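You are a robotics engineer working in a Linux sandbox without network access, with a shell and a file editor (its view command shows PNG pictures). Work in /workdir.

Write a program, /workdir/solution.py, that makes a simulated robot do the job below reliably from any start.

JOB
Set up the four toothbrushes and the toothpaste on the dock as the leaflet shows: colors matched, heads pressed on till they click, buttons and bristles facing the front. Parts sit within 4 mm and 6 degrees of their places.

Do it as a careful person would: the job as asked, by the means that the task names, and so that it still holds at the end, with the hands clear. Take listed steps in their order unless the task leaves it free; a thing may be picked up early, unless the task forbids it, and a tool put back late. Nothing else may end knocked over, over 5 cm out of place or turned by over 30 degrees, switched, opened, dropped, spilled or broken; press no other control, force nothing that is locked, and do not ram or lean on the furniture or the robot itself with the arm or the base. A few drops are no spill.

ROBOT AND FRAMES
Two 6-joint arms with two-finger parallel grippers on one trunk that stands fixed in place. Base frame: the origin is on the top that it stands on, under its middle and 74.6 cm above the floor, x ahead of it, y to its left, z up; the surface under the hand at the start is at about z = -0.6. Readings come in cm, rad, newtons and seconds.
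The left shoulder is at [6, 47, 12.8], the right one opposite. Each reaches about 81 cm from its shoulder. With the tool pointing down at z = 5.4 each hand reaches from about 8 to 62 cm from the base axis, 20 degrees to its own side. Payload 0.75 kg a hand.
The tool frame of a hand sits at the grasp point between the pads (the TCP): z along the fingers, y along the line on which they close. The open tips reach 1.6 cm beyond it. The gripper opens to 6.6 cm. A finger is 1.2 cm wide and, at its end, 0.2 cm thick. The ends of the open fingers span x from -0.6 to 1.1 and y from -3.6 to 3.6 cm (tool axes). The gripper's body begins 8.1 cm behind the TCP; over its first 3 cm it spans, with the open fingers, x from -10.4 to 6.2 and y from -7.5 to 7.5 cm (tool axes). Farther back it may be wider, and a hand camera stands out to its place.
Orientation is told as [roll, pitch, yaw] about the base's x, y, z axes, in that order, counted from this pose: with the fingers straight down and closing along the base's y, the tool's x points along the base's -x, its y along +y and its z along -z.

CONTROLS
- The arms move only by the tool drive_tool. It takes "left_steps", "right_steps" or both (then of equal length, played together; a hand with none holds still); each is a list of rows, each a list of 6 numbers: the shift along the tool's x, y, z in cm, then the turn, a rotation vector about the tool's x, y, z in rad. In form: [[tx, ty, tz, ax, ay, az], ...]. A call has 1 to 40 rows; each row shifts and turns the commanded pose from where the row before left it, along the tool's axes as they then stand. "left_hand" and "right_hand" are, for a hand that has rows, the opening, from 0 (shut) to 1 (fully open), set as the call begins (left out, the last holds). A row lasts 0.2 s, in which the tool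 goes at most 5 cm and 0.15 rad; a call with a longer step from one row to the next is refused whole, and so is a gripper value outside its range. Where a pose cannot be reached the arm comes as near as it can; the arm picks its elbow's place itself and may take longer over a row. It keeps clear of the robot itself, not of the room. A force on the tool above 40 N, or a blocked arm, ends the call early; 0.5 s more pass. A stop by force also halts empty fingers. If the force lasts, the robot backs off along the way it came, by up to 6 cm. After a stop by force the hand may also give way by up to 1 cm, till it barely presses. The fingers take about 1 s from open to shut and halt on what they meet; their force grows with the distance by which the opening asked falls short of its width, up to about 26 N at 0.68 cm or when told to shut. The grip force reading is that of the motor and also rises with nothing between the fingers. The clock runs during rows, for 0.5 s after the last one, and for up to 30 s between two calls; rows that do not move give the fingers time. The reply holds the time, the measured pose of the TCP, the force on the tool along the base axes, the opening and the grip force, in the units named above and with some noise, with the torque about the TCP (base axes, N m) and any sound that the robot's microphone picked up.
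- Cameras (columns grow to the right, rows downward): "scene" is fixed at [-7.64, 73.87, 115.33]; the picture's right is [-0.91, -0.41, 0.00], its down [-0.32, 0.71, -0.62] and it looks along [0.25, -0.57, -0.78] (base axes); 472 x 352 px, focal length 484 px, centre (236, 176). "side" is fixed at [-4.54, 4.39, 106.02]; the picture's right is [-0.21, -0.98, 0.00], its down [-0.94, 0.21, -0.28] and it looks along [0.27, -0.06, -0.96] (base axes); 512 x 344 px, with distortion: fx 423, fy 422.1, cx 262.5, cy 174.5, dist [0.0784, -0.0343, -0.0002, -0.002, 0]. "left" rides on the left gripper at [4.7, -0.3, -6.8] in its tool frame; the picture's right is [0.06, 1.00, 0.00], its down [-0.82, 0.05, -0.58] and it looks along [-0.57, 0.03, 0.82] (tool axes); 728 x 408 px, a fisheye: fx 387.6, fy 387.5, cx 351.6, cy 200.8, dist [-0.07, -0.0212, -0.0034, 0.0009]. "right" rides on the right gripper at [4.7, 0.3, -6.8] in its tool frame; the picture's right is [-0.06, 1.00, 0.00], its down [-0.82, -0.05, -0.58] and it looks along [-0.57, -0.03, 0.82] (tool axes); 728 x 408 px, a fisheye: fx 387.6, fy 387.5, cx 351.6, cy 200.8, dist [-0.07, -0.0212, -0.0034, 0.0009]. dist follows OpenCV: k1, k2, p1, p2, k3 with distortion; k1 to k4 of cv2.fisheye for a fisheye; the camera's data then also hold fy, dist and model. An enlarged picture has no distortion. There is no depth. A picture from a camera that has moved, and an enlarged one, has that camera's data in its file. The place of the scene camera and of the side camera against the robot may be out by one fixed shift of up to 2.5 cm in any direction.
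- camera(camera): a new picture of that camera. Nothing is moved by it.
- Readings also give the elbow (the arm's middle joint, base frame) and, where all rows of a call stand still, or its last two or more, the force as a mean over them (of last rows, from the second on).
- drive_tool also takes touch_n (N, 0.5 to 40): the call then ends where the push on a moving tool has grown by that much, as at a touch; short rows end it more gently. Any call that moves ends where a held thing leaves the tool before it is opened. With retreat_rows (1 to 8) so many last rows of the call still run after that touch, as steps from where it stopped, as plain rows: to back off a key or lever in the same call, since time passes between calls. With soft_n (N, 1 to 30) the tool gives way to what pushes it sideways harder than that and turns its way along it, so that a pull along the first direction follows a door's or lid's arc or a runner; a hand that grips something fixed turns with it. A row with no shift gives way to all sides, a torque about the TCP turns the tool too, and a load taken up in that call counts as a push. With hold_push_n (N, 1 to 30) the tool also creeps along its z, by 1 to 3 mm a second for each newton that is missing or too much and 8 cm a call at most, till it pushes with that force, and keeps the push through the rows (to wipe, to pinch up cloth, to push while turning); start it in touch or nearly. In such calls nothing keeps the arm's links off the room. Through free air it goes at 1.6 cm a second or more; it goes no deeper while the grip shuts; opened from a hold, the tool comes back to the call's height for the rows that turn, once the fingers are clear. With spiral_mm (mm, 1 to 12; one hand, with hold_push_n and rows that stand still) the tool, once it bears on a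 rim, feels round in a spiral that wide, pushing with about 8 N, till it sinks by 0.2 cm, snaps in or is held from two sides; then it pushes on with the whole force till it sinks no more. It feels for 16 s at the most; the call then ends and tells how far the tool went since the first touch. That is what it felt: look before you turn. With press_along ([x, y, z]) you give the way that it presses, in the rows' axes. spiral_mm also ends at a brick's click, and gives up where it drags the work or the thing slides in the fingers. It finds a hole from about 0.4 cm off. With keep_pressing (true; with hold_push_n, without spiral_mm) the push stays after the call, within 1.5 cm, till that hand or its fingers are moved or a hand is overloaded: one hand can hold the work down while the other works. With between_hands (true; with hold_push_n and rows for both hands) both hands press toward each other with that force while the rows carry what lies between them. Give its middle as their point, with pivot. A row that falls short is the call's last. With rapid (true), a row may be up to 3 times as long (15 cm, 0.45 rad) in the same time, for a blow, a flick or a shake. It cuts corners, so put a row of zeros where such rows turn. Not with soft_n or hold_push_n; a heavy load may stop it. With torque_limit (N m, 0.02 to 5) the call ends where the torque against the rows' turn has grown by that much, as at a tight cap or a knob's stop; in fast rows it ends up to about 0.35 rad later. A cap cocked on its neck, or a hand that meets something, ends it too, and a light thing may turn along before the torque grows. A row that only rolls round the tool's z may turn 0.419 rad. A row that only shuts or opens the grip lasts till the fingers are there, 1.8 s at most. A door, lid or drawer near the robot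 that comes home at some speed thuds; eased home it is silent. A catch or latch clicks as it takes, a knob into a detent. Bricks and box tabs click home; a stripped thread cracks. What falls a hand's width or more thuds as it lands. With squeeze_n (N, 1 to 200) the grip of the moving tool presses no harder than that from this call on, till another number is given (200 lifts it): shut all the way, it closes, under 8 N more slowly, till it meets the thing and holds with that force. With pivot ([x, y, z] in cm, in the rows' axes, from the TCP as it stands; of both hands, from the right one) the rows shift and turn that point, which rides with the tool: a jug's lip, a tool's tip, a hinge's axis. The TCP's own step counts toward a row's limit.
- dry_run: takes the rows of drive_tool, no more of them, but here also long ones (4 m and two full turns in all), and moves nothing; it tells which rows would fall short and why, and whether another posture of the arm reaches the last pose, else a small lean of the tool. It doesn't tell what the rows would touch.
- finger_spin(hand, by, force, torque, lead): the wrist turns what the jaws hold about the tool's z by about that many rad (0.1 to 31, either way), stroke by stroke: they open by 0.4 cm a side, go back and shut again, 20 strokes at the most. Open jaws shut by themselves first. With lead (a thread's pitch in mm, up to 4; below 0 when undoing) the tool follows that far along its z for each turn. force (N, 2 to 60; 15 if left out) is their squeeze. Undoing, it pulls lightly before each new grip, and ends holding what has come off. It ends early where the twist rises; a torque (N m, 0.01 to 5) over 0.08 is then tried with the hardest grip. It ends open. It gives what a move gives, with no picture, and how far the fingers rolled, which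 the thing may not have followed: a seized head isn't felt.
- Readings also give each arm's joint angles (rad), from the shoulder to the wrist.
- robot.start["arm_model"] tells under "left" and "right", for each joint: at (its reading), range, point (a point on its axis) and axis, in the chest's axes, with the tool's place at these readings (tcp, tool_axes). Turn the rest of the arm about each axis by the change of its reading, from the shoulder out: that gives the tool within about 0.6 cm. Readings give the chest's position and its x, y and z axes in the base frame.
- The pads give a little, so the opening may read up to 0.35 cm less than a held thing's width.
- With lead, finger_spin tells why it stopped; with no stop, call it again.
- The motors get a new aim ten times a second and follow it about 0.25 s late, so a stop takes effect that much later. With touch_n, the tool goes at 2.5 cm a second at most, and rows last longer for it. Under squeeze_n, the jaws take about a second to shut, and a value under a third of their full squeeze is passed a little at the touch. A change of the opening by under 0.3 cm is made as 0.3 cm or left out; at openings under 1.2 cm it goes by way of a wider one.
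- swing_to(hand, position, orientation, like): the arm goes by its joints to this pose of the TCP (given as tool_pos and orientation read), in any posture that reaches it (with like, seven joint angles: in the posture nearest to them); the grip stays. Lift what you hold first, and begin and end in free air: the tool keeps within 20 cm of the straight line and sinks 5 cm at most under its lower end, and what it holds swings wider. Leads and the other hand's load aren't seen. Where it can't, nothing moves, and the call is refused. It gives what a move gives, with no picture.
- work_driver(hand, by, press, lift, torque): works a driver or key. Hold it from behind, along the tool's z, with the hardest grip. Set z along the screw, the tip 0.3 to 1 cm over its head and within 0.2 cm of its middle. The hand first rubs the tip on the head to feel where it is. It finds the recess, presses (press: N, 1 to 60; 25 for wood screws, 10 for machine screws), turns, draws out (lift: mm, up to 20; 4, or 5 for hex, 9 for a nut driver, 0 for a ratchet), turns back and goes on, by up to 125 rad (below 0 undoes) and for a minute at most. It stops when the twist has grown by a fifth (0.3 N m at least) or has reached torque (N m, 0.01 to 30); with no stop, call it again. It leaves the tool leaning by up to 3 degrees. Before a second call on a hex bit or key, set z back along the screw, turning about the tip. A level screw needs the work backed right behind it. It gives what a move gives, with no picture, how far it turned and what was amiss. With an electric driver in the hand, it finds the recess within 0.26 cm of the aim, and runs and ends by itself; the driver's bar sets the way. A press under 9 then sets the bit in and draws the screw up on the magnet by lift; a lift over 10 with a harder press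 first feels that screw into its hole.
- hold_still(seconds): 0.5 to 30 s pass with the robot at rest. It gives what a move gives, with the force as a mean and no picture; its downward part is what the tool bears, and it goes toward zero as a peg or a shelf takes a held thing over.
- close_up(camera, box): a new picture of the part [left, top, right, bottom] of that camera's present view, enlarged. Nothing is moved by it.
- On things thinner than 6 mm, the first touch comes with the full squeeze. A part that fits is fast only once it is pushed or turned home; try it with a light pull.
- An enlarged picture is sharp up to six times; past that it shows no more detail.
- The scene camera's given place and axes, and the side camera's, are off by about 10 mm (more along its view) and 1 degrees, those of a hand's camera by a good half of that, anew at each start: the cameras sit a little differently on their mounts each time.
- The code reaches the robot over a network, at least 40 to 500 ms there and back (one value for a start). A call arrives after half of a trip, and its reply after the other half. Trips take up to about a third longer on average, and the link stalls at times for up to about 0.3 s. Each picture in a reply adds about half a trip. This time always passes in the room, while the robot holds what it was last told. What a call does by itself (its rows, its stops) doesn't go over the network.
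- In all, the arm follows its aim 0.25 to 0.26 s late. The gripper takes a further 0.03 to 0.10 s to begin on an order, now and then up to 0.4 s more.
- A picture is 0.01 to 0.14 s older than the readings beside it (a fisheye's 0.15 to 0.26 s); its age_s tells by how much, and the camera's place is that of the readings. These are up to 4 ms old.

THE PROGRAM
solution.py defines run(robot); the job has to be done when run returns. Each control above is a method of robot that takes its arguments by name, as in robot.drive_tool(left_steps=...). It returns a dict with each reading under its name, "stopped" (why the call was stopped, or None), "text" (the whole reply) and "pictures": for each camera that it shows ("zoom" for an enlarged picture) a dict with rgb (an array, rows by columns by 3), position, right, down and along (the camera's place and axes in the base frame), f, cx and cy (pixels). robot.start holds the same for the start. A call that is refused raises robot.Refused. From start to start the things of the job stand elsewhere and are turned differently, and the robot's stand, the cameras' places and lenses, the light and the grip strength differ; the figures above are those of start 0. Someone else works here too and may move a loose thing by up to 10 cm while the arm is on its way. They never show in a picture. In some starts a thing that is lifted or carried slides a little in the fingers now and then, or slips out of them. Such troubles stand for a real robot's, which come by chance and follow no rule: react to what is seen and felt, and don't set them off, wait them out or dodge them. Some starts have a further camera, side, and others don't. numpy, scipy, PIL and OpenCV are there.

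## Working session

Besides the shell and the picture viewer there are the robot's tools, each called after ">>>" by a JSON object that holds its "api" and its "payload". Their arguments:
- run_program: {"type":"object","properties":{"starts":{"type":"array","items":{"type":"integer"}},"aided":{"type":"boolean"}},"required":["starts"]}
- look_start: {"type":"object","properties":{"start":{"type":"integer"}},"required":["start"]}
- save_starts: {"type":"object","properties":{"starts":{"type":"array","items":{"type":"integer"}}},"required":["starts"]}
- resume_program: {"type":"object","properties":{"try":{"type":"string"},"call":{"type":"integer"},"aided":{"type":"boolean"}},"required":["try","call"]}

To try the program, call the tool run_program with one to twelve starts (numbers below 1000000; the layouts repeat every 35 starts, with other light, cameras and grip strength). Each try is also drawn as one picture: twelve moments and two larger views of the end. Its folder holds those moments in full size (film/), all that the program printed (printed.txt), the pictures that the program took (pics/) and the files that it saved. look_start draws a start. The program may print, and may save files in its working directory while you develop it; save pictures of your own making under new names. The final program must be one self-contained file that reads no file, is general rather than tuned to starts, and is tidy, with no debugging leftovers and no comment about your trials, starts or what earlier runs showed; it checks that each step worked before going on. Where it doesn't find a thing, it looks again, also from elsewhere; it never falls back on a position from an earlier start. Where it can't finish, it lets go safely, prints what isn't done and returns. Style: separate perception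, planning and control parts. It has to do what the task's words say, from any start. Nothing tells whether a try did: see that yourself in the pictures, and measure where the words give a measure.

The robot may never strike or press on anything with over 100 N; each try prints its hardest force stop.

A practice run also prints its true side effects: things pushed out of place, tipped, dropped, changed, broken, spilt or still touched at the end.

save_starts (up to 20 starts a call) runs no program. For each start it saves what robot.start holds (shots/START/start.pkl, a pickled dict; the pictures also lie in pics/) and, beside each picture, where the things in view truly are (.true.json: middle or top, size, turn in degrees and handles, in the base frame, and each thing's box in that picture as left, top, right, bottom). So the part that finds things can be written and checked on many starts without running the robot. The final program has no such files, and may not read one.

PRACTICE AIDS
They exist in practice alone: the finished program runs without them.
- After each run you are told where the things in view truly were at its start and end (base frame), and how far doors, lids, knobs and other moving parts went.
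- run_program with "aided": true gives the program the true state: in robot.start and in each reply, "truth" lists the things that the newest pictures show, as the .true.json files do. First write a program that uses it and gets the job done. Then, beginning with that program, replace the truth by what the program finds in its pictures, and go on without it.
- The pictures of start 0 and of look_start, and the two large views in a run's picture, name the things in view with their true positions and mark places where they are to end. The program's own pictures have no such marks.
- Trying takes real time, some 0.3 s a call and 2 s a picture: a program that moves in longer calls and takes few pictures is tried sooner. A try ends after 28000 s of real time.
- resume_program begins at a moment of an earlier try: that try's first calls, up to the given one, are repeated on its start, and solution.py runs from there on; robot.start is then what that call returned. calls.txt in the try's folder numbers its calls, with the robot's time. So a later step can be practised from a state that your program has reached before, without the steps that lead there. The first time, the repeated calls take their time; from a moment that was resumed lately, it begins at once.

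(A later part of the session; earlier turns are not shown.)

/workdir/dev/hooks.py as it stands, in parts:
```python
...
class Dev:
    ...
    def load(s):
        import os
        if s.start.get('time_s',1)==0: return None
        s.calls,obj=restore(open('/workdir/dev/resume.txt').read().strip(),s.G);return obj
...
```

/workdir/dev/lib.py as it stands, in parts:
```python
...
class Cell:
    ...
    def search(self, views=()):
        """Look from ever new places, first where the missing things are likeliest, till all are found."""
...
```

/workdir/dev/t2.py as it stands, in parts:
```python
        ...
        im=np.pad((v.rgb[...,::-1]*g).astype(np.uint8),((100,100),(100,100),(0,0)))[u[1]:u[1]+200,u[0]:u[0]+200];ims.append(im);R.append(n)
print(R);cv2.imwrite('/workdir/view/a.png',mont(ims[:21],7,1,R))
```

>>> {"api": "run_program", "payload": {"starts": [105,106,107,109,110,111,112,113,114,115,116,117]}}

```text
start 105: the program ran to its end; ended at 1808 s after 1037 calls; force stops 0; side effects: none; picture: runs/047_start105/film.png
truly, at the start (base frame, cm): charging dock middle [31.5, 2.5, 1.5], turned -102.0 degrees; toothbrush handle middle [16.7, 20.8, 6.9], turned -98.0 degrees; marker ring middle [29.2, -30.6, 1.1], turned -90.0 degrees; head cover middle [43.3, -22.2, 3.6], turned 163.0 degrees; toothbrush handle middle [25.1, 27.4, 6.9], turned -61.0 degrees; marker ring middle [29.1, -19.6, 1.1], turned -90.0 degrees; head cover middle [30.2, -45.7, 3.6], turned -96.0 degrees; toothbrush handle middle [38.7, 41.4, 6.9], turned -101.0 degrees; marker ring middle [29.2, -36.1, 1.1], turned -90.0 degrees; head cover middle [7.4, -30.9, 3.6], turned -145.0 degrees; toothbrush handle middle [25.4, 33.6, 6.9], turned -94.0 degrees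; marker ring middle [29.2, -25.1, 1.1], turned -90.0 degrees; head cover middle [17.6, -5.9, 3.6], turned 34.0 degrees; toothpaste dispenser middle [36.5, 28.1, 6.5], turned -177.0 degrees; brush head middle [21.8, -24.8, 0.7], turned -77.0 degrees; brush head middle [23.7, -36.2, 4.0], turned -90.0 degrees
truly, at the end (base frame, cm): charging dock middle [31.5, 2.5, 1.5], turned -102.0 degrees; toothbrush handle middle [34.1, 14.8, 8.3], turned -101.0 degrees; marker ring middle [34.1, 14.8, 13.3], turned -132.0 degrees; head cover middle [32.9, 8.8, 17.9], turned 172.0 degrees; toothbrush handle middle [32.9, 8.8, 8.3], turned -100.0 degrees; marker ring middle [32.9, 8.9, 13.3], turned 165.0 degrees; head cover middle [30.5, -2.9, 17.9], turned 69.0 degrees; toothbrush handle middle [31.6, 3.0, 8.3], turned -102.0 degrees; marker ring middle [31.6, 3.0, 13.3], turned -172.0 degrees; head cover middle [31.6, 3.0, 17.9], turned 15.0 degrees; toothbrush handle middle [30.4, -2.9, 8.3], turned -102.0 degrees; marker ring middle [30.4, -2.9, 13.3], turned -113.0 degrees; head cover middle [34.0, 14.8, 17.9], turned 104.0 degrees; toothpaste dispenser middle [29.0, -9.4, 7.9], turned -89.0 degrees; brush head middle [34.1, 14.8, 17.5], turned -103.0 degrees; brush head middle [32.9, 8.8, 17.6], turned -100.0 degrees
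All parts are in their places.

start 106: the program ran to its end; ended at 1659 s after 985 calls; force stops 0; side effects: none; picture: runs/047_start106/film.png
truly, at the start (base frame, cm): charging dock middle [33.5, 3.6, 1.2], turned -82.0 degrees; toothbrush handle middle [22.3, 33.5, 6.6], turned -112.0 degrees; marker ring middle [37.2, -30.5, 0.9], turned -82.0 degrees; head cover middle [20.0, -7.3, 3.3], turned 3.0 degrees; toothbrush handle middle [29.7, 23.2, 6.6], turned -77.0 degrees; marker ring middle [35.7, -19.6, 0.9], turned -82.0 degrees; head cover middle [54.6, -38.6, 3.3], turned -155.0 degrees; toothbrush handle middle [32.8, 38.6, 6.6], turned -78.0 degrees; marker ring middle [37.9, -36.0, 0.9], turned -82.0 degrees; head cover middle [53.3, -20.7, 3.3], turned 103.0 degrees; toothbrush handle middle [39.8, 31.4, 6.6], turned -98.0 degrees; marker ring middle [36.4, -25.1, 0.9], turned -82.0 degrees; head cover middle [46.9, -44.4, 3.3], turned 5.0 degrees; toothpaste dispenser middle [38.0, 39.2, 6.2], turned 86.0 degrees; brush head middle [29.5, -17.5, 0.3], turned -32.0 degrees; brush head middle [32.5, -36.7, 3.7], turned -82.0 degrees
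truly, at the end (base frame, cm): charging dock middle [33.5, 3.6, 1.2], turned -82.0 degrees; toothbrush handle middle [31.7, 16.0, 8.0], turned -82.0 degrees; marker ring middle [31.7, 16.0, 13.1], turned 15.0 degrees; head cover middle [31.7, 16.0, 17.6], turned 79.0 degrees; toothbrush handle middle [32.6, 10.0, 8.0], turned -82.0 degrees; marker ring middle [32.6, 10.0, 13.1], turned 25.0 degrees; head cover middle [33.4, 4.1, 17.6], turned -99.0 degrees; toothbrush handle middle [33.4, 4.1, 8.0], turned -81.0 degrees; marker ring middle [33.3, 4.1, 13.1], turned 66.0 degrees; head cover middle [34.3, -1.8, 17.6], turned 95.0 degrees; toothbrush handle middle [34.2, -1.9, 8.0], turned -83.0 degrees; marker ring middle [34.2, -1.8, 13.1], turned -177.0 degrees; head cover middle [32.6, 10.1, 17.6], turned 46.0 degrees; toothpaste dispenser middle [35.2, -8.5, 7.6], turned 174.0 degrees; brush head middle [31.7, 16.0, 17.2], turned -82.0 degrees; brush head middle [32.6, 10.0, 17.2], turned -82.0 degrees
All parts are in their places.

start 107: the program ran to its end; ended at 1824 s after 1074 calls; force stops 0; side effects: none; picture: runs/047_start107/film.png
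truly, at the start (base frame, cm): charging dock middle [33.1, 7.0, 1.9], turned -49.0 degrees; toothbrush handle middle [19.4, 25.6, 7.3], turned -56.0 degrees; marker ring middle [32.2, -31.0, 1.5], turned -90.0 degrees; head cover middle [16.5, -32.6, 4.0], turned -74.0 degrees; toothbrush handle middle [13.6, 21.7, 7.3], turned -119.0 degrees; marker ring middle [32.2, -20.0, 1.5], turned -90.0 degrees; head cover middle [36.0, -46.0, 4.0], turned 147.0 degrees; toothbrush handle middle [21.2, 32.0, 7.3], turned -120.0 degrees; marker ring middle [32.2, -36.5, 1.5], turned -90.0 degrees; head cover middle [13.5, -19.7, 4.0], turned -153.0 degrees; toothbrush handle middle [39.1, 25.9, 7.3], turned -52.0 degrees; marker ring middle [32.2, -25.5, 1.5], turned -90.0 degrees; head cover middle [41.4, -15.6, 4.0], turned 154.0 degrees; toothpaste dispenser middle [47.2, 30.2, 6.9], turned 23.0 degrees; brush head middle [26.7, -25.5, 4.4], turned -90.0 degrees; brush head middle [25.1, -35.2, 1.3], turned -12.0 degrees
truly, at the end (base frame, cm): charging dock middle [33.1, 7.0, 1.9], turned -49.0 degrees; toothbrush handle middle [24.9, 16.5, 8.7], turned -52.0 degrees; marker ring middle [24.9, 16.4, 13.7], turned -171.0 degrees; head cover middle [32.7, 7.3, 18.3], turned 21.0 degrees; toothbrush handle middle [28.8, 11.9, 8.7], turned -52.0 degrees; marker ring middle [28.8, 11.8, 13.7], turned 38.0 degrees; head cover middle [36.6, 2.8, 18.3], turned -65.0 degrees; toothbrush handle middle [32.7, 7.3, 8.7], turned -51.0 degrees; marker ring middle [32.7, 7.3, 13.7], turned -89.0 degrees; head cover middle [28.8, 11.8, 18.3], turned -126.0 degrees; toothbrush handle middle [36.7, 2.8, 8.7], turned -50.0 degrees; marker ring middle [36.6, 2.8, 13.7], turned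 -179.0 degrees; head cover middle [24.9, 16.5, 18.3], turned 71.0 degrees; toothpaste dispenser middle [41.0, -2.2, 8.3], turned -27.0 degrees; brush head middle [24.9, 16.5, 17.9], turned -51.0 degrees; brush head middle [28.8, 11.9, 17.9], turned -53.0 degrees
Trying anew: no posture serves
Trying anew: no posture serves
All parts are in their places.

start 109: the program ran to its end; ended at 1404 s after 882 calls; force stops 0; side effects: none; picture: runs/047_start109/film.png
truly, at the start (base frame, cm): charging dock middle [29.3, 1.3, 1.9], turned 67.0 degrees; toothbrush handle middle [19.4, 30.6, 7.3], turned -104.0 degrees; marker ring middle [28.6, -30.9, 1.5], turned -96.0 degrees; head cover middle [16.3, -38.2, 4.0], turned -94.0 degrees; toothbrush handle middle [15.1, 18.4, 7.3], turned -80.0 degrees; marker ring middle [29.9, -19.9, 1.5], turned -96.0 degrees; head cover middle [47.7, -41.5, 4.0], turned 71.0 degrees; toothbrush handle middle [25.3, 27.9, 7.3], turned -126.0 degrees; marker ring middle [28.0, -36.3, 1.5], turned -96.0 degrees; head cover middle [3.8, -16.2, 4.0], turned -83.0 degrees; toothbrush handle middle [31.2, 30.5, 7.3], turned -60.0 degrees; marker ring middle [29.2, -25.4, 1.5], turned -96.0 degrees; head cover middle [35.6, -50.6, 4.0], turned 105.0 degrees; toothpaste dispenser middle [51.4, 25.0, 6.9], turned -87.0 degrees; brush head middle [23.8, -24.8, 4.4], turned -96.0 degrees; brush head middle [30.5, -44.9, 0.6], turned 134.0 degrees
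truly, at the end (base frame, cm): charging dock middle [29.3, 1.3, 1.9], turned 67.0 degrees; toothbrush handle middle [24.4, -10.1, 8.7], turned 67.0 degrees; marker ring middle [24.4, -10.1, 13.7], turned -90.0 degrees; head cover middle [29.1, 0.8, 18.3], turned -8.0 degrees; toothbrush handle middle [26.7, -4.6, 8.7], turned 66.0 degrees; marker ring middle [26.8, -4.6, 13.7], turned -102.0 degrees; head cover middle [24.4, -10.1, 18.3], turned 46.0 degrees; toothbrush handle middle [29.1, 0.9, 8.7], turned 65.0 degrees; marker ring middle [29.1, 0.9, 13.7], turned -125.0 degrees; head cover middle [26.7, -4.5, 18.3], turned 132.0 degrees; toothbrush handle middle [31.5, 6.4, 8.7], turned 65.0 degrees; marker ring middle [31.5, 6.4, 13.7], turned 176.0 degrees; head cover middle [31.5, 6.4, 18.3], turned -143.0 degrees; toothpaste dispenser middle [34.2, 12.5, 8.3], turned -121.0 degrees; brush head middle [24.4, -10.1, 17.9], turned 69.0 degrees; brush head middle [26.7, -4.6, 17.9], turned 67.0 degrees
Trying anew: the pink ring is not where it was
All parts are in their places.

start 110: the program ran to its end; ended at 1819 s after 963 calls; force stops 0; side effects: none; picture: runs/047_start110/film.png
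truly, at the start (base frame, cm): charging dock middle [29.6, 5.6, 1.3], turned 13.0 degrees; toothbrush handle middle [24.4, 33.6, 6.7], turned -76.0 degrees; marker ring middle [28.6, -33.5, 0.9], turned -99.0 degrees; head cover middle [39.6, -43.7, 0.4], turned -122.0 degrees; toothbrush handle middle [23.0, 21.2, 6.7], turned -66.0 degrees; marker ring middle [30.3, -22.7, 0.9], turned -99.0 degrees; head cover middle [15.9, -29.8, 3.4], turned -129.0 degrees; toothbrush handle middle [50.6, 27.8, 6.7], turned -129.0 degrees; marker ring middle [27.7, -38.9, 0.9], turned -99.0 degrees; head cover middle [36.7, -13.0, 3.4], turned -125.0 degrees; toothbrush handle middle [47.0, 19.0, 6.7], turned -120.0 degrees; marker ring middle [29.5, -28.1, 0.9], turned -99.0 degrees; head cover middle [47.5, -31.9, 3.4], turned -95.0 degrees; toothpaste dispenser middle [30.3, 22.8, 6.3], turned -7.0 degrees; brush head middle [24.1, -23.0, 0.8], turned 152.0 degrees; brush head middle [22.4, -42.5, 0.4], turned -110.0 degrees
truly, at the end (base frame, cm): charging dock middle [29.6, 5.6, 1.3], turned 13.0 degrees; toothbrush handle middle [17.4, 3.0, 8.1], turned 10.0 degrees; marker ring middle [17.4, 3.0, 13.1], turned -111.0 degrees; head cover middle [29.1, 5.5, 17.7], turned -30.0 degrees; toothbrush handle middle [23.2, 4.2, 8.1], turned 14.0 degrees; marker ring middle [23.3, 4.2, 13.1], turned 56.0 degrees; head cover middle [34.9, 6.8, 17.7], turned 18.0 degrees; toothbrush handle middle [29.1, 5.5, 8.1], turned 14.0 degrees; marker ring middle [29.1, 5.4, 13.1], turned -105.0 degrees; head cover middle [17.3, 2.9, 17.7], turned -158.0 degrees; toothbrush handle middle [35.0, 6.8, 8.1], turned 11.0 degrees; marker ring middle [34.9, 6.8, 13.1], turned -144.0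 degrees; head cover middle [23.2, 4.2, 17.7], turned 0.0 degrees; toothpaste dispenser middle [41.5, 8.3, 7.7], turned 16.0 degrees; brush head middle [17.4, 3.0, 17.3], turned 12.0 degrees; brush head middle [23.2, 4.2, 17.3], turned 15.0 degrees
All parts are in their places.

start 111: the program ran to its end; ended at 1512 s after 889 calls; force stops 0; side effects: none; picture: runs/047_start111/film.png
truly, at the start (base frame, cm): charging dock middle [30.3, -9.9, 1.6], turned -67.0 degrees; toothbrush handle middle [10.6, 9.4, 7.0], turned -70.0 degrees; marker ring middle [37.7, -43.0, 1.3], turned -80.0 degrees; head cover middle [6.8, -29.7, 3.7], turned -158.0 degrees; toothbrush handle middle [15.8, 3.3, 7.0], turned -69.0 degrees; marker ring middle [35.8, -32.1, 1.3], turned -80.0 degrees; head cover middle [52.6, -23.2, 3.7], turned -170.0 degrees; toothbrush handle middle [15.5, 13.4, 7.0], turned -96.0 degrees; marker ring middle [38.6, -48.4, 1.3], turned -80.0 degrees; head cover middle [24.1, -55.9, 3.7], turned 75.0 degrees; toothbrush handle middle [24.7, 19.3, 7.0], turned -118.0 degrees; marker ring middle [36.7, -37.5, 1.3], turned -80.0 degrees; head cover middle [54.5, -45.0, 3.7], turned -174.0 degrees; toothpaste dispenser middle [44.3, -3.3, 6.6], turned -55.0 degrees; brush head middle [32.9, -37.7, 1.1], turned 170.0 degrees; brush head middle [40.7, -59.6, 0.3], turned -1.0 degrees
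truly, at the end (base frame, cm): charging dock middle [30.3, -9.9, 1.6], turned -67.0 degrees; toothbrush handle middle [25.5, 1.7, 8.4], turned -66.0 degrees; marker ring middle [25.5, 1.7, 13.5], turned 88.0 degrees; head cover middle [32.4, -14.9, 18.0], turned 88.0 degrees; toothbrush handle middle [27.8, -3.8, 8.4], turned -67.0 degrees; marker ring middle [27.8, -3.9, 13.5], turned 159.0 degrees; head cover middle [27.7, -3.8, 18.0], turned -164.0 degrees; toothbrush handle middle [30.1, -9.4, 8.4], turned -66.0 degrees; marker ring middle [30.2, -9.3, 13.5], turned -147.0 degrees; head cover middle [30.1, -9.4, 18.0], turned 27.0 degrees; toothbrush handle middle [32.4, -14.9, 8.4], turned -67.0 degrees; marker ring middle [32.4, -14.9, 13.5], turned 140.0 degrees; head cover middle [25.5, 1.7, 18.0], turned -171.0 degrees; toothpaste dispenser middle [35.0, -21.1, 8.0], turned -32.0 degrees; brush head middle [25.5, 1.7, 17.7], turned -66.0 degrees; brush head middle [27.8, -3.8, 17.6], turned -66.0 degrees
All parts are in their places.

start 112: the program ran to its end; ended at 1334 s after 848 calls; force stops 0; side effects: none; picture: runs/047_start112/film.png
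truly, at the start (base frame, cm): charging dock middle [39.3, 0.7, 1.4], turned -108.0 degrees; toothbrush handle middle [33.6, 21.1, 6.8], turned -120.0 degrees; marker ring middle [38.8, -33.9, 1.0], turned -91.0 degrees; head cover middle [17.6, -8.1, 3.5], turned -17.0 degrees; toothbrush handle middle [21.0, 23.6, 6.8], turned -100.0 degrees; marker ring middle [39.0, -22.9, 1.0], turned -91.0 degrees; head cover middle [59.3, -25.4, 3.5], turned 167.0 degrees; toothbrush handle middle [28.8, 33.8, 6.8], turned -110.0 degrees; marker ring middle [38.7, -39.4, 1.0], turned -91.0 degrees; head cover middle [32.2, -38.1, 4.3], turned 138.0 degrees; toothbrush handle middle [24.8, 14.9, 6.8], turned -77.0 degrees; marker ring middle [38.9, -28.4, 1.0], turned -91.0 degrees; head cover middle [24.9, -14.0, 3.5], turned 145.0 degrees; toothpaste dispenser middle [26.0, -1.2, 6.4], turned -88.0 degrees; brush head middle [34.0, -30.0, 0.8], turned -154.0 degrees; brush head middle [20.0, -43.3, 0.0], turned 140.0 degrees
truly, at the end (base frame, cm): charging dock middle [39.3, 0.7, 1.4], turned -108.0 degrees; toothbrush handle middle [43.0, 12.6, 8.2], turned -109.0 degrees; marker ring middle [43.1, 12.6, 13.2], turned -171.0 degrees; head cover middle [43.1, 12.6, 17.8], turned -6.0 degrees; toothbrush handle middle [41.2, 6.9, 8.2], turned -109.0 degrees; marker ring middle [41.2, 6.8, 13.2], turned 171.0 degrees; head cover middle [39.5, 1.2, 17.8], turned 97.0 degrees; toothbrush handle middle [39.4, 1.1, 8.2], turned -106.0 degrees; marker ring middle [39.4, 1.2, 13.2], turned -119.0 degrees; head cover middle [41.2, 7.0, 17.8], turned -68.0 degrees; toothbrush handle middle [37.6, -4.6, 8.2], turned -107.0 degrees; marker ring middle [37.6, -4.6, 13.2],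 turned -149.0 degrees; head cover middle [37.7, -4.7, 17.8], turned 67.0 degrees; toothpaste dispenser middle [35.6, -10.9, 7.8], turned 5.0 degrees; brush head middle [43.0, 12.6, 17.4], turned -110.0 degrees; brush head middle [41.2, 6.9, 17.4], turned -109.0 degrees
All parts are in their places.

start 113: the program ran to its end; ended at 1564 s after 921 calls; force stops 0; side effects: none; picture: runs/047_start113/film.png
truly, at the start (base frame, cm): charging dock middle [18.9, 11.2, 1.2], turned 109.0 degrees; toothbrush handle middle [0.2, 30.0, 6.6], turned -100.0 degrees; marker ring middle [34.3, -22.3, 0.9], turned -80.0 degrees; head cover middle [10.1, -0.1, 3.3], turned 1.0 degrees; toothbrush handle middle [2.4, 19.4, 6.6], turned -40.0 degrees; marker ring middle [32.5, -11.4, 0.9], turned -80.0 degrees; head cover middle [40.4, -24.5, 4.1], turned -173.0 degrees; toothbrush handle middle [14.8, 32.5, 6.6], turned -66.0 degrees; marker ring middle [35.2, -27.7, 0.9], turned -80.0 degrees; head cover middle [21.1, -25.8, 3.3], turned -158.0 degrees; toothbrush handle middle [6.7, 32.2, 6.6], turned -67.0 degrees; marker ring middle [33.4, -16.9, 0.9], turned -80.0 degrees; head cover middle [33.1, 1.4, 3.3], turned -145.0 degrees; toothpaste dispenser middle [4.8, 13.8, 6.2], turned -86.0 degrees; brush head middle [28.0, -17.8, 3.7], turned -80.0 degrees; brush head middle [21.2, -31.8, -0.1], turned 46.0 degrees
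truly, at the end (base frame, cm): charging dock middle [18.9, 11.2, 1.2], turned 109.0 degrees; toothbrush handle middle [22.9, -0.6, 8.0], turned 108.0 degrees; marker ring middle [22.9, -0.6, 13.1], turned 66.0 degrees; head cover middle [17.1, 16.3, 17.6], turned 133.0 degrees; toothbrush handle middle [21.0, 5.0, 8.0], turned 109.0 degrees; marker ring middle [21.0, 5.0, 13.1], turned -102.0 degrees; head cover middle [20.9, 4.9, 17.6], turned -14.0 degrees; toothbrush handle middle [19.1, 10.8, 8.0], turned 110.0 degrees; marker ring middle [19.2, 10.8, 13.1], turned -72.0 degrees; head cover middle [19.1, 10.8, 17.6], turned 178.0 degrees; toothbrush handle middle [17.1, 16.4, 8.0], turned 110.0 degrees; marker ring middle [17.1, 16.4, 13.1], turned -172.0 degrees; head cover middle [22.9, -0.6, 17.6], turned -171.0 degrees; toothpaste dispenser middle [14.9, 22.8, 7.6], turned -107.0 degrees; brush head middle [22.9, -0.6, 17.2], turned 111.0 degrees; brush head middle [21.0, 5.0, 17.2], turned 108.0 degrees
Trying anew: no posture serves
All parts are in their places.

start 114: the program ran to its end; ended at 1620 s after 951 calls; force stops 0; side effects: none; picture: runs/047_start114/film.png
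truly, at the start (base frame, cm): charging dock middle [30.1, 7.1, 1.3], turned -88.0 degrees; toothbrush handle middle [18.4, 32.9, 6.7], turned -115.0 degrees; marker ring middle [26.7, -27.7, 1.0], turned -91.0 degrees; head cover middle [2.1, -31.6, 3.4], turned -40.0 degrees; toothbrush handle middle [18.0, 28.0, 6.7], turned -92.0 degrees; marker ring middle [26.8, -16.7, 1.0], turned -91.0 degrees; head cover middle [43.3, -18.7, 3.4], turned -144.0 degrees; toothbrush handle middle [25.1, 44.6, 6.7], turned -76.0 degrees; marker ring middle [26.6, -33.2, 1.0], turned -91.0 degrees; head cover middle [10.7, -34.0, 3.4], turned -124.0 degrees; toothbrush handle middle [20.4, 22.3, 6.7], turned -112.0 degrees; marker ring middle [26.7, -22.2, 1.0], turned -91.0 degrees; head cover middle [48.3, -36.2, 3.4], turned 149.0 degrees; toothpaste dispenser middle [40.1, 5.9, 6.3], turned -62.0 degrees; brush head middle [19.1, -20.4, 0.5], turned -125.0 degrees; brush head middle [21.1, -33.1, 3.8], turned -91.0 degrees
truly, at the end (base frame, cm): charging dock middle [30.1, 7.1, 1.3], turned -88.0 degrees; toothbrush handle middle [29.8, 19.6, 8.1], turned -87.0 degrees; marker ring middle [29.8, 19.6, 13.2], turned 90.0 degrees; head cover middle [30.3, 1.7, 17.7], turned 153.0 degrees; toothbrush handle middle [30.0, 13.5, 8.1], turned -87.0 degrees; marker ring middle [30.0, 13.5, 13.2], turned 151.0 degrees; head cover middle [29.8, 19.6, 17.7], turned 124.0 degrees; toothbrush handle middle [30.1, 7.6, 8.1], turned -87.0 degrees; marker ring middle [30.1, 7.6, 13.2], turned -159.0 degrees; head cover middle [30.0, 13.6, 17.7], turned 166.0 degrees; toothbrush handle middle [30.2, 1.6, 8.1], turned -88.0 degrees; marker ring middle [30.3, 1.6, 13.2], turned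 163.0 degrees; head cover middle [30.2, 7.6, 17.7], turned -28.0 degrees; toothpaste dispenser middle [30.4, -5.2, 7.7], turned -60.0 degrees; brush head middle [29.8, 19.6, 17.3], turned -86.0 degrees; brush head middle [30.0, 13.5, 17.3], turned -87.0 degrees
All parts are in their places.

start 115: the program ran to its end; ended at 2054 s after 1200 calls; force stops 0; side effects: none; picture: runs/047_start115/film.png
truly, at the start (base frame, cm): charging dock middle [37.7, 7.0, 1.3], turned -92.0 degrees; toothbrush handle middle [25.5, 34.1, 6.7], turned -116.0 degrees; marker ring middle [31.4, -27.3, 0.9], turned -96.0 degrees; head cover middle [24.0, 5.6, 3.4], turned -21.0 degrees; toothbrush handle middle [28.7, 22.5, 6.7], turned -63.0 degrees; marker ring middle [32.5, -16.4, 0.9], turned -96.0 degrees; head cover middle [54.3, -28.4, 3.4], turned 23.0 degrees; toothbrush handle middle [51.8, 40.9, 6.7], turned -117.0 degrees; marker ring middle [30.8, -32.8, 0.9], turned -96.0 degrees; head cover middle [46.4, -9.7, 3.4], turned 145.0 degrees; toothbrush handle middle [32.4, 33.1, 6.7], turned -122.0 degrees; marker ring middle [31.9, -21.8, 0.9], turned -96.0 degrees; head cover middle [8.5, 0.0, 3.4], turned 152.0 degrees; toothpaste dispenser middle [12.9, 14.5, 6.3], turned -3.0 degrees; brush head middle [28.7, -19.3, 0.7], turned 67.0 degrees; brush head middle [25.1, -44.6, -0.1], turned -16.0 degrees
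truly, at the end (base frame, cm): charging dock middle [37.7, 7.0, 1.3], turned -92.0 degrees; toothbrush handle middle [38.2, 19.5, 8.1], turned -91.0 degrees; marker ring middle [38.2, 19.5, 13.1], turned -13.0 degrees; head cover middle [38.3, 19.5, 17.7], turned -42.0 degrees; toothbrush handle middle [38.0, 13.5, 8.1], turned -91.0 degrees; marker ring middle [38.0, 13.5, 13.1], turned -147.0 degrees; head cover middle [37.8, 7.5, 17.7], turned -38.0 degrees; toothbrush handle middle [37.7, 7.5, 8.1], turned -92.0 degrees; marker ring middle [37.7, 7.5, 13.1], turned -149.0 degrees; head cover middle [38.0, 13.5, 17.7], turned -160.0 degrees; toothbrush handle middle [37.5, 1.5, 8.1], turned -89.0 degrees; marker ring middle [37.5, 1.5, 13.1], turned 173.0 degrees; head cover middle [37.5, 1.5, 17.7], turned 110.0 degrees; toothpaste dispenser middle [37.2, -5.2, 7.7], turned -15.0 degrees; brush head middle [38.2, 19.5, 17.3], turned -91.0 degrees; brush head middle [38.0, 13.5, 17.3], turned -89.0 degrees
Trying anew: the green head does not go on
All parts are in their places.

start 116: the program ran to its end; ended at 1803 s after 999 calls; force stops 0; side effects: none; picture: runs/047_start116/film.png
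truly, at the start (base frame, cm): charging dock middle [29.4, 9.4, 1.9], turned 81.0 degrees; toothbrush handle middle [43.6, 29.0, 7.3], turned -111.0 degrees; marker ring middle [31.8, -25.3, 1.6], turned -96.0 degrees; head cover middle [8.3, -15.4, 4.0], turned 37.0 degrees; toothbrush handle middle [21.0, 31.2, 7.3], turned -127.0 degrees; marker ring middle [32.9, -14.3, 1.6], turned -96.0 degrees; head cover middle [42.2, 8.9, 4.0], turned 115.0 degrees; toothbrush handle middle [46.3, 40.0, 7.3], turned -85.0 degrees; marker ring middle [31.3, -30.7, 1.6], turned -96.0 degrees; head cover middle [37.9, -38.9, 4.0], turned -67.0 degrees; toothbrush handle middle [46.1, 20.6, 7.3], turned -81.0 degrees; marker ring middle [32.4, -19.8, 1.6], turned -96.0 degrees; head cover middle [43.8, 0.7, 4.0], turned 139.0 degrees; toothpaste dispenser middle [51.1, 29.7, 6.9], turned -103.0 degrees; brush head middle [26.9, -19.3, 4.4], turned -96.0 degrees; brush head middle [28.2, -40.0, 0.6], turned -111.0 degrees
truly, at the end (base frame, cm): charging dock middle [29.4, 9.4, 1.9], turned 81.0 degrees; toothbrush handle middle [27.4, -3.0, 8.7], turned 81.0 degrees; marker ring middle [27.4, -3.0, 13.8], turned -104.0 degrees; head cover middle [30.3, 14.7, 18.3], turned 135.0 degrees; toothbrush handle middle [28.4, 3.0, 8.7], turned 81.0 degrees; marker ring middle [28.4, 3.0, 13.8], turned 137.0 degrees; head cover middle [28.4, 3.0, 18.3], turned -143.0 degrees; toothbrush handle middle [29.3, 8.9, 8.7], turned 79.0 degrees; marker ring middle [29.4, 8.9, 13.8], turned -103.0 degrees; head cover middle [29.3, 9.0, 18.3], turned -75.0 degrees; toothbrush handle middle [30.3, 14.8, 8.7], turned 81.0 degrees; marker ring middle [30.4, 14.8, 13.8], turned -165.0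 degrees; head cover middle [27.4, -3.0, 18.3], turned 115.0 degrees; toothpaste dispenser middle [31.4, 21.4, 8.3], turned -123.0 degrees; brush head middle [27.4, -3.0, 17.9], turned 81.0 degrees; brush head middle [28.4, 3.0, 18.0], turned 80.0 degrees
All parts are in their places.

start 117: the program ran to its end; ended at 1705 s after 884 calls; force stops 0; side effects: none; picture: runs/047_start117/film.png
truly, at the start (base frame, cm): charging dock middle [23.7, 4.2, 1.6], turned -47.0 degrees; toothbrush handle middle [34.0, 23.0, 7.0], turned -140.0 degrees; marker ring middle [19.8, -29.3, 1.2], turned -103.0 degrees; head cover middle [5.2, -21.0, 3.7], turned 141.0 degrees; toothbrush handle middle [29.1, 32.4, 7.0], turned -78.0 degrees; marker ring middle [22.3, -18.6, 1.2], turned -103.0 degrees; head cover middle [47.3, -29.1, 3.7], turned -44.0 degrees; toothbrush handle middle [44.4, 27.1, 7.0], turned -75.0 degrees; marker ring middle [18.5, -34.7, 1.2], turned -103.0 degrees; head cover middle [34.3, -26.5, 3.7], turned 98.0 degrees; toothbrush handle middle [42.0, 17.6, 7.0], turned -91.0 degrees; marker ring middle [21.0, -24.0, 1.2], turned -103.0 degrees; head cover middle [22.3, -11.9, 3.7], turned 130.0 degrees; toothpaste dispenser middle [31.0, 40.2, 6.6], turned -95.0 degrees; brush head middle [17.1, -21.3, 1.1], turned -12.0 degrees; brush head middle [13.1, -33.4, 4.1], turned -103.0 degrees
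truly, at the end (base frame, cm): charging dock middle [23.7, 4.2, 1.6], turned -47.0 degrees; toothbrush handle middle [15.2, 13.3, 8.4], turned -45.0 degrees; marker ring middle [15.2, 13.2, 13.4], turned -151.0 degrees; head cover middle [27.4, 0.2, 18.0], turned 38.0 degrees; toothbrush handle middle [19.2, 8.9, 8.4], turned -47.0 degrees; marker ring middle [19.2, 9.0, 13.4], turned 168.0 degrees; head cover middle [19.3, 9.0, 18.0], turned -75.0 degrees; toothbrush handle middle [23.3, 4.5, 8.4], turned -47.0 degrees; marker ring middle [23.3, 4.5, 13.4], turned -168.0 degrees; head cover middle [15.2, 13.2, 18.0], turned 143.0 degrees; toothbrush handle middle [27.4, 0.3, 8.4], turned -46.0 degrees; marker ring middle [27.4, 0.2, 13.4], turned -140.0 degrees; head cover middle [23.3, 4.6, 18.0], turned 25.0 degrees; toothpaste dispenser middle [32.1, -4.7, 8.0], turned 79.0 degrees; brush head middle [15.1, 13.3, 17.6], turned -43.0 degrees; brush head middle [19.2, 8.9, 17.6], turned -49.0 degrees
Trying anew: there is no place to put the load
All parts are in their places.
```

```bash
cd /workdir; cp solution.py dev/solution_047.py; ls runs/047_start117 runs/047_start117/film; head -5 runs/047_start117/calls.txt | cut -c1-200; ls runs/047_start117/pics | tail -4; grep -il "snap\|thud" runs/047_start117/*.txt runs/047_start117/*.json
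```

```text
runs/047_start117:
calls.txt
film
film.png
pics
printed.txt
solution.py

runs/047_start117/film:
00_0s.png
01_54s.png
02_96s.png
03_162s.png
04_270s.png
05_426s.png
06_589s.png
07_814s.png
08_1010s.png
09_1245s.png
10_1454s.png
11_1705s.png
1 0.9 s swing_to
2 1.9 s drive_tool
3 4.5 s drive_tool
4 5.5 s swing_to
5 6.6 s drive_tool
944_zoom.json
944_zoom.png
947_zoom.json
947_zoom.pnggrep: runs/047_start117/*.json: No such file or directory
```

View /workdir/runs/047_start117/film.png

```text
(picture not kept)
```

```bash
cd /workdir && cat dev/mont.py | head -20; cat runs/047_start117/pics/944_zoom.json; python3 - <<'E'
import glob,cv2,numpy as np
rows=[]
for s in (105,106,107,109):
    f=sorted(glob.glob(f'runs/047_start{s}/pics/*_zoom.png'),key=lambda p:int(p.split('/')[-1].split('_')[0]))[-7:]
    row=[]
    for p in f:
        im=cv2.imread(p);k=280/max(im.shape[:2]);im=cv2.resize(im,None,fx=k,fy=k,interpolation=cv2.INTER_AREA);c=np.zeros((282,282,3),np.uint8);c[:im.shape[0],:im.shape[1]]=im
        cv2.putText(c,f'{s} '+p.split('/')[-1][:-9],(3,14),0,.5,(0,255,255),1);row.append(c)
    rows.append(np.hstack(row))
cv2.imwrite('view/a.png',np.vstack(rows))
E
```

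```text
import cv2,numpy as np,sys
def mont(ims,cols,scale=1,labels=None):
    ims=[cv2.resize(i,None,fx=scale,fy=scale,interpolation=cv2.INTER_CUBIC if scale>1 else cv2.INTER_AREA) for i in ims]
    h=max(i.shape[0] for i in ims);w=max(i.shape[1] for i in ims)
    rows=(len(ims)+cols-1)//cols
    o=np.zeros((rows*h,cols*w,3),np.uint8)
    for k,i in enumerate(ims):
        if i.ndim==2: i=cv2.cvtColor(i,cv2.COLOR_GRAY2BGR)
        i=i.copy()
        if labels: cv2.putText(i,str(labels[k]),(3,15),0,0.5,(0,255,255),1)
        o[k//cols*h:k//cols*h+i.shape[0],k%cols*w:k%cols*w+i.shape[1]]=i
    return o
if __name__=='__main__':
    out,cols,scale=sys.argv[1],int(sys.argv[2]),float(sys.argv[3])
    fs=sys.argv[4:]
    cv2.imwrite(out,mont([cv2.imread(f) for f in fs],cols,scale,['/'.join(f.replace('/pics','').split('/')[-2:]) for f in fs]))
{"position": [39.59, 14.6, 24.08], "right": [0.7648, -0.6199, 0.1757], "down": [-0.2902, -0.0879, 0.9529], "along": [-0.5753, -0.7797, -0.2472], "f": 1093.6, "cx": 358.0, "cy": 407.3, "age_s": 0.178}
```

View /workdir/view/a.png

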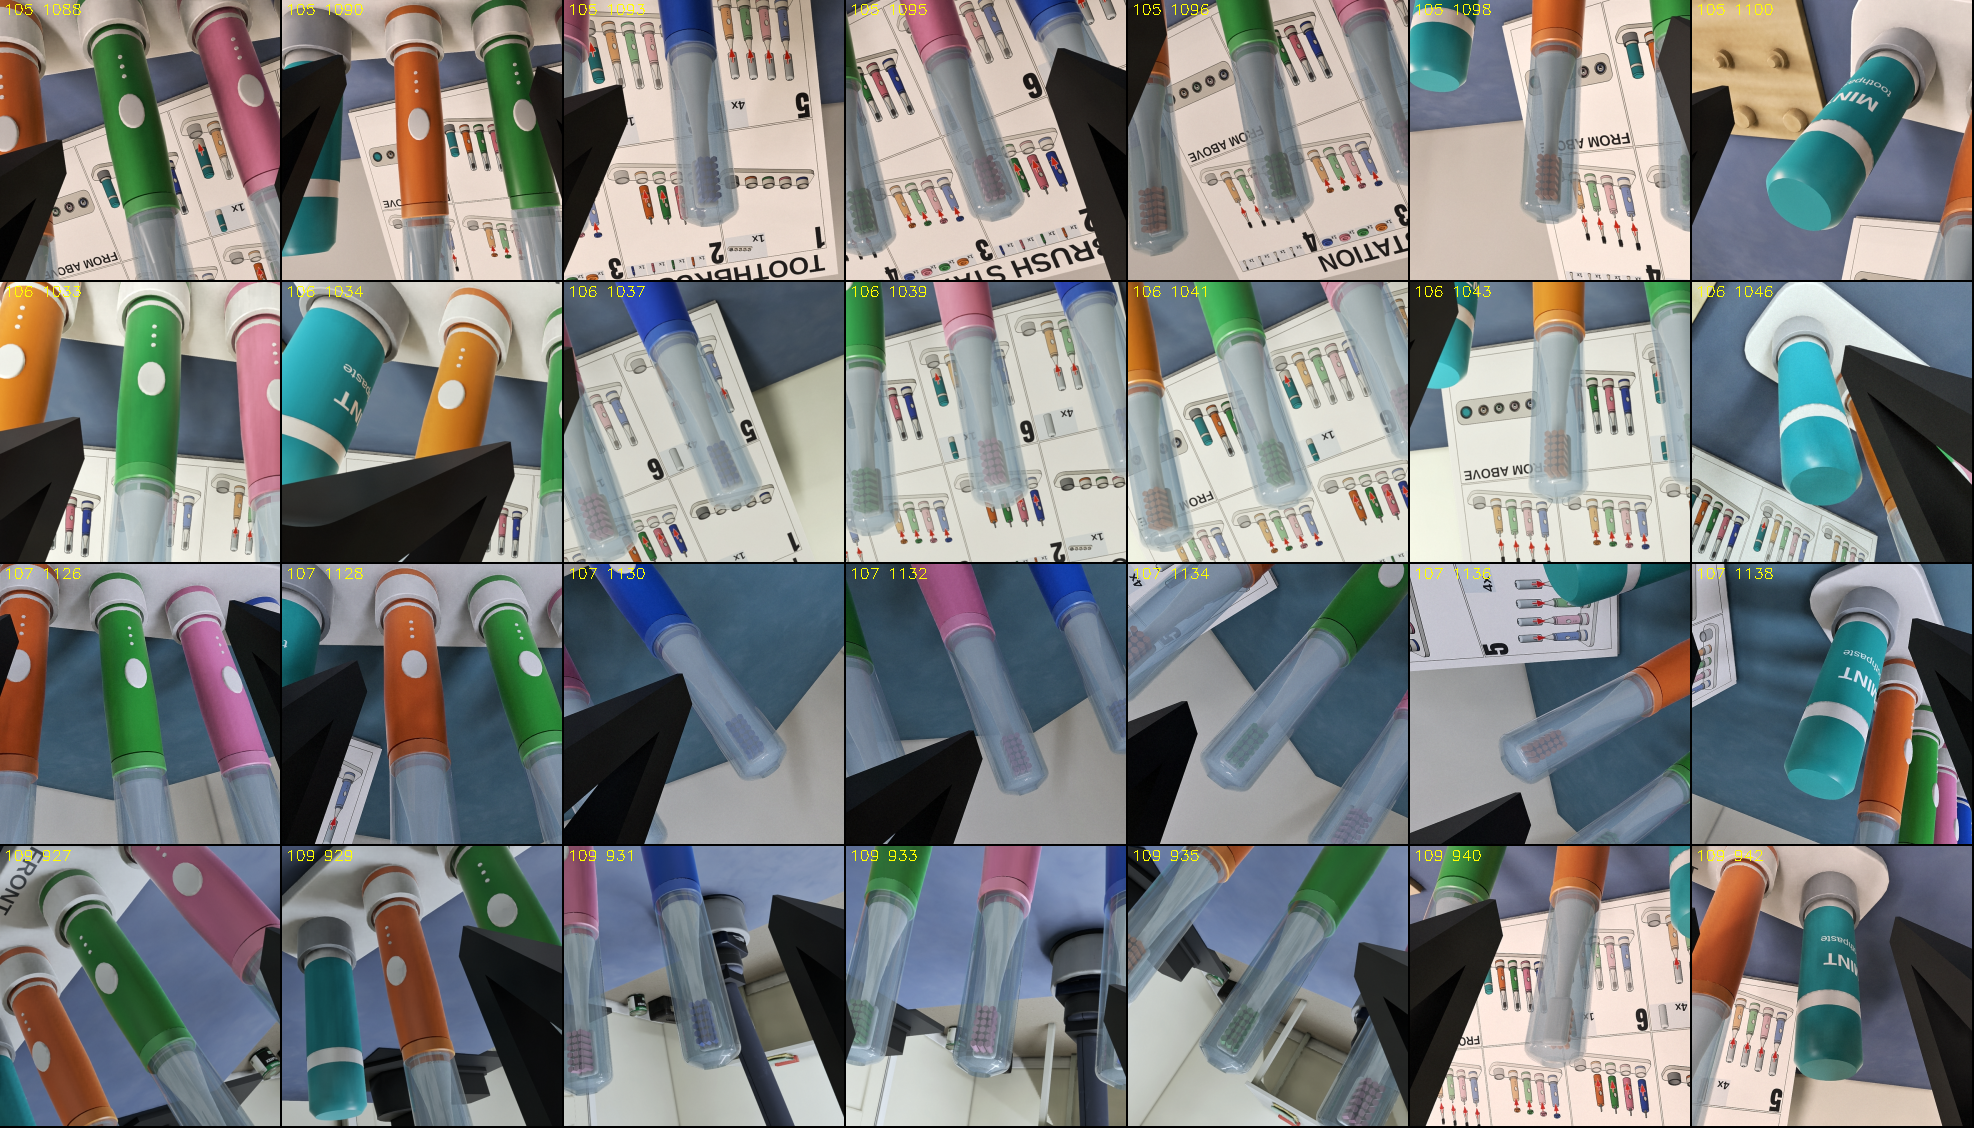

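```bash
cd /workdir && cat > dev/endyaw.py <<'E'
"""true end yaws of handles and heads in aided runs, from the truth saved with the inspection views"""
import glob,pickle,sys,numpy as np
H,D=[],[]
for r in sorted(sum((glob.glob('/workdir/runs/%s*'%a) for a in sys.argv[1:]),[])):
    if not open(r+'/log.txt').read().rstrip().endswith('END []'): continue
    T={}
    for f in sorted(glob.glob(r+'/v*.pkl'))[-12:]:
        for t in pickle.load(open(f,'rb'))[2] or []:
            if 'dock' in t['name']: dock=t
            k='handle' if 'handle' in t['name'] else 'head' if 'brush head' in t['name'] else None
            if k: T[k,round(t['centre'][0]/3),round(t['centre'][1]/3)]=t
    a=np.radians(dock['yaw']);o={}
    for (k,*_),t in T.items():
        x=np.subtract(t['centre'],dock['centre'])[:2]@[np.cos(a),np.sin(a)];o[k,round((x+12.5)/6)]=((t['yaw']-dock['yaw']+180)%360-180,t['centre'][2]-dock['centre'][2])
    H.append([o.get(('handle',i),[np.nan])[0] for i in range(4)]);D.append([o.get(('head',i),[np.nan])[0] for i in range(4)])
H,D=np.array(H),np.array(D);print(len(H),'runs')
for n,A in (('handle',H),('head',D),('head-handle',D-H)):
    print(n,'rms by colour',np.sqrt(np.nanmean(A**2,0)).round(1),'hist of |err|',np.bincount(np.abs(A[np.isfinite(A)]).round().astype(int)))
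E
python3 dev/endyaw.py 040 042 045 046
```

```text
25 runs
handle rms by colour [1.2 1.1 1.4 1. ] hist of |err| [33 46 20  0  1]
head rms by colour [1.7 1.8 nan nan] hist of |err| [11 21 11  4  3]
head-handle rms by colour [1.8 1.4 nan nan] hist of |err| [13 19 14  3  0  1]/workdir/dev/endyaw.py:18: RuntimeWarning: Mean of empty slice
  print(n,'rms by colour',np.sqrt(np.nanmean(A**2,0)).round(1),'hist of |err|',np.bincount(np.abs(A[np.isfinite(A)]).round().astype(int)))
```

```bash
cd /workdir; python3 - <<'E'
import glob,re,collections,numpy as np
S=collections.defaultdict(list);E=collections.defaultdict(list);unk=0
for r in sorted(sum((glob.glob('/workdir/runs/%s*'%a) for a in('040','042','045','046')),[])):
    L=open(r+'/log.txt').read().split('\n');last=None;name=None
    for l in L:
        if '  skew' in l: last=l.split()
        m=re.search(r'refit (\w+) (\w+)',l)
        if m: name=m.groups()
        m=re.search(r'  fine .*dyaw (\S+)',l)
        if m: E[name[1]].append(float(m[1]))
        m=re.search(r'DONE (\w+) head',l)
        if m:
            S[m[1]].append(float(last[4]));unk+=last[7]!='True'
for k,v in S.items(): print(k,len(v),'rms %.1f'%np.sqrt(np.mean(np.square(v))),np.sort(np.abs(v))[-4:].round(1))
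print('front unknown',unk)
for k,v in E.items(): print(k,len(v),'measurement error rms %.1f'%np.sqrt(np.mean(np.square(v))),np.sort(np.abs(v))[-8:].round(1))
E
```

```text
blue 33 rms 1.3 [2.2 2.8 3.1 3.2]
green 33 rms 1.6 [2.3 2.5 3.5 4.9]
orange 33 rms 1.3 [2.1 2.4 2.8 3.9]
pink 33 rms 1.0 [1.9 2.2 2.7 2.7]
front unknown 0
handle 955 measurement error rms 2.8 [ 2.8  4.2  4.5  5.2  6.   6.1  7.1 78.6]
head 194 measurement error rms 3.7 [ 1.4  1.5  1.5  1.6  1.7  1.8  1.9 50.1]
```

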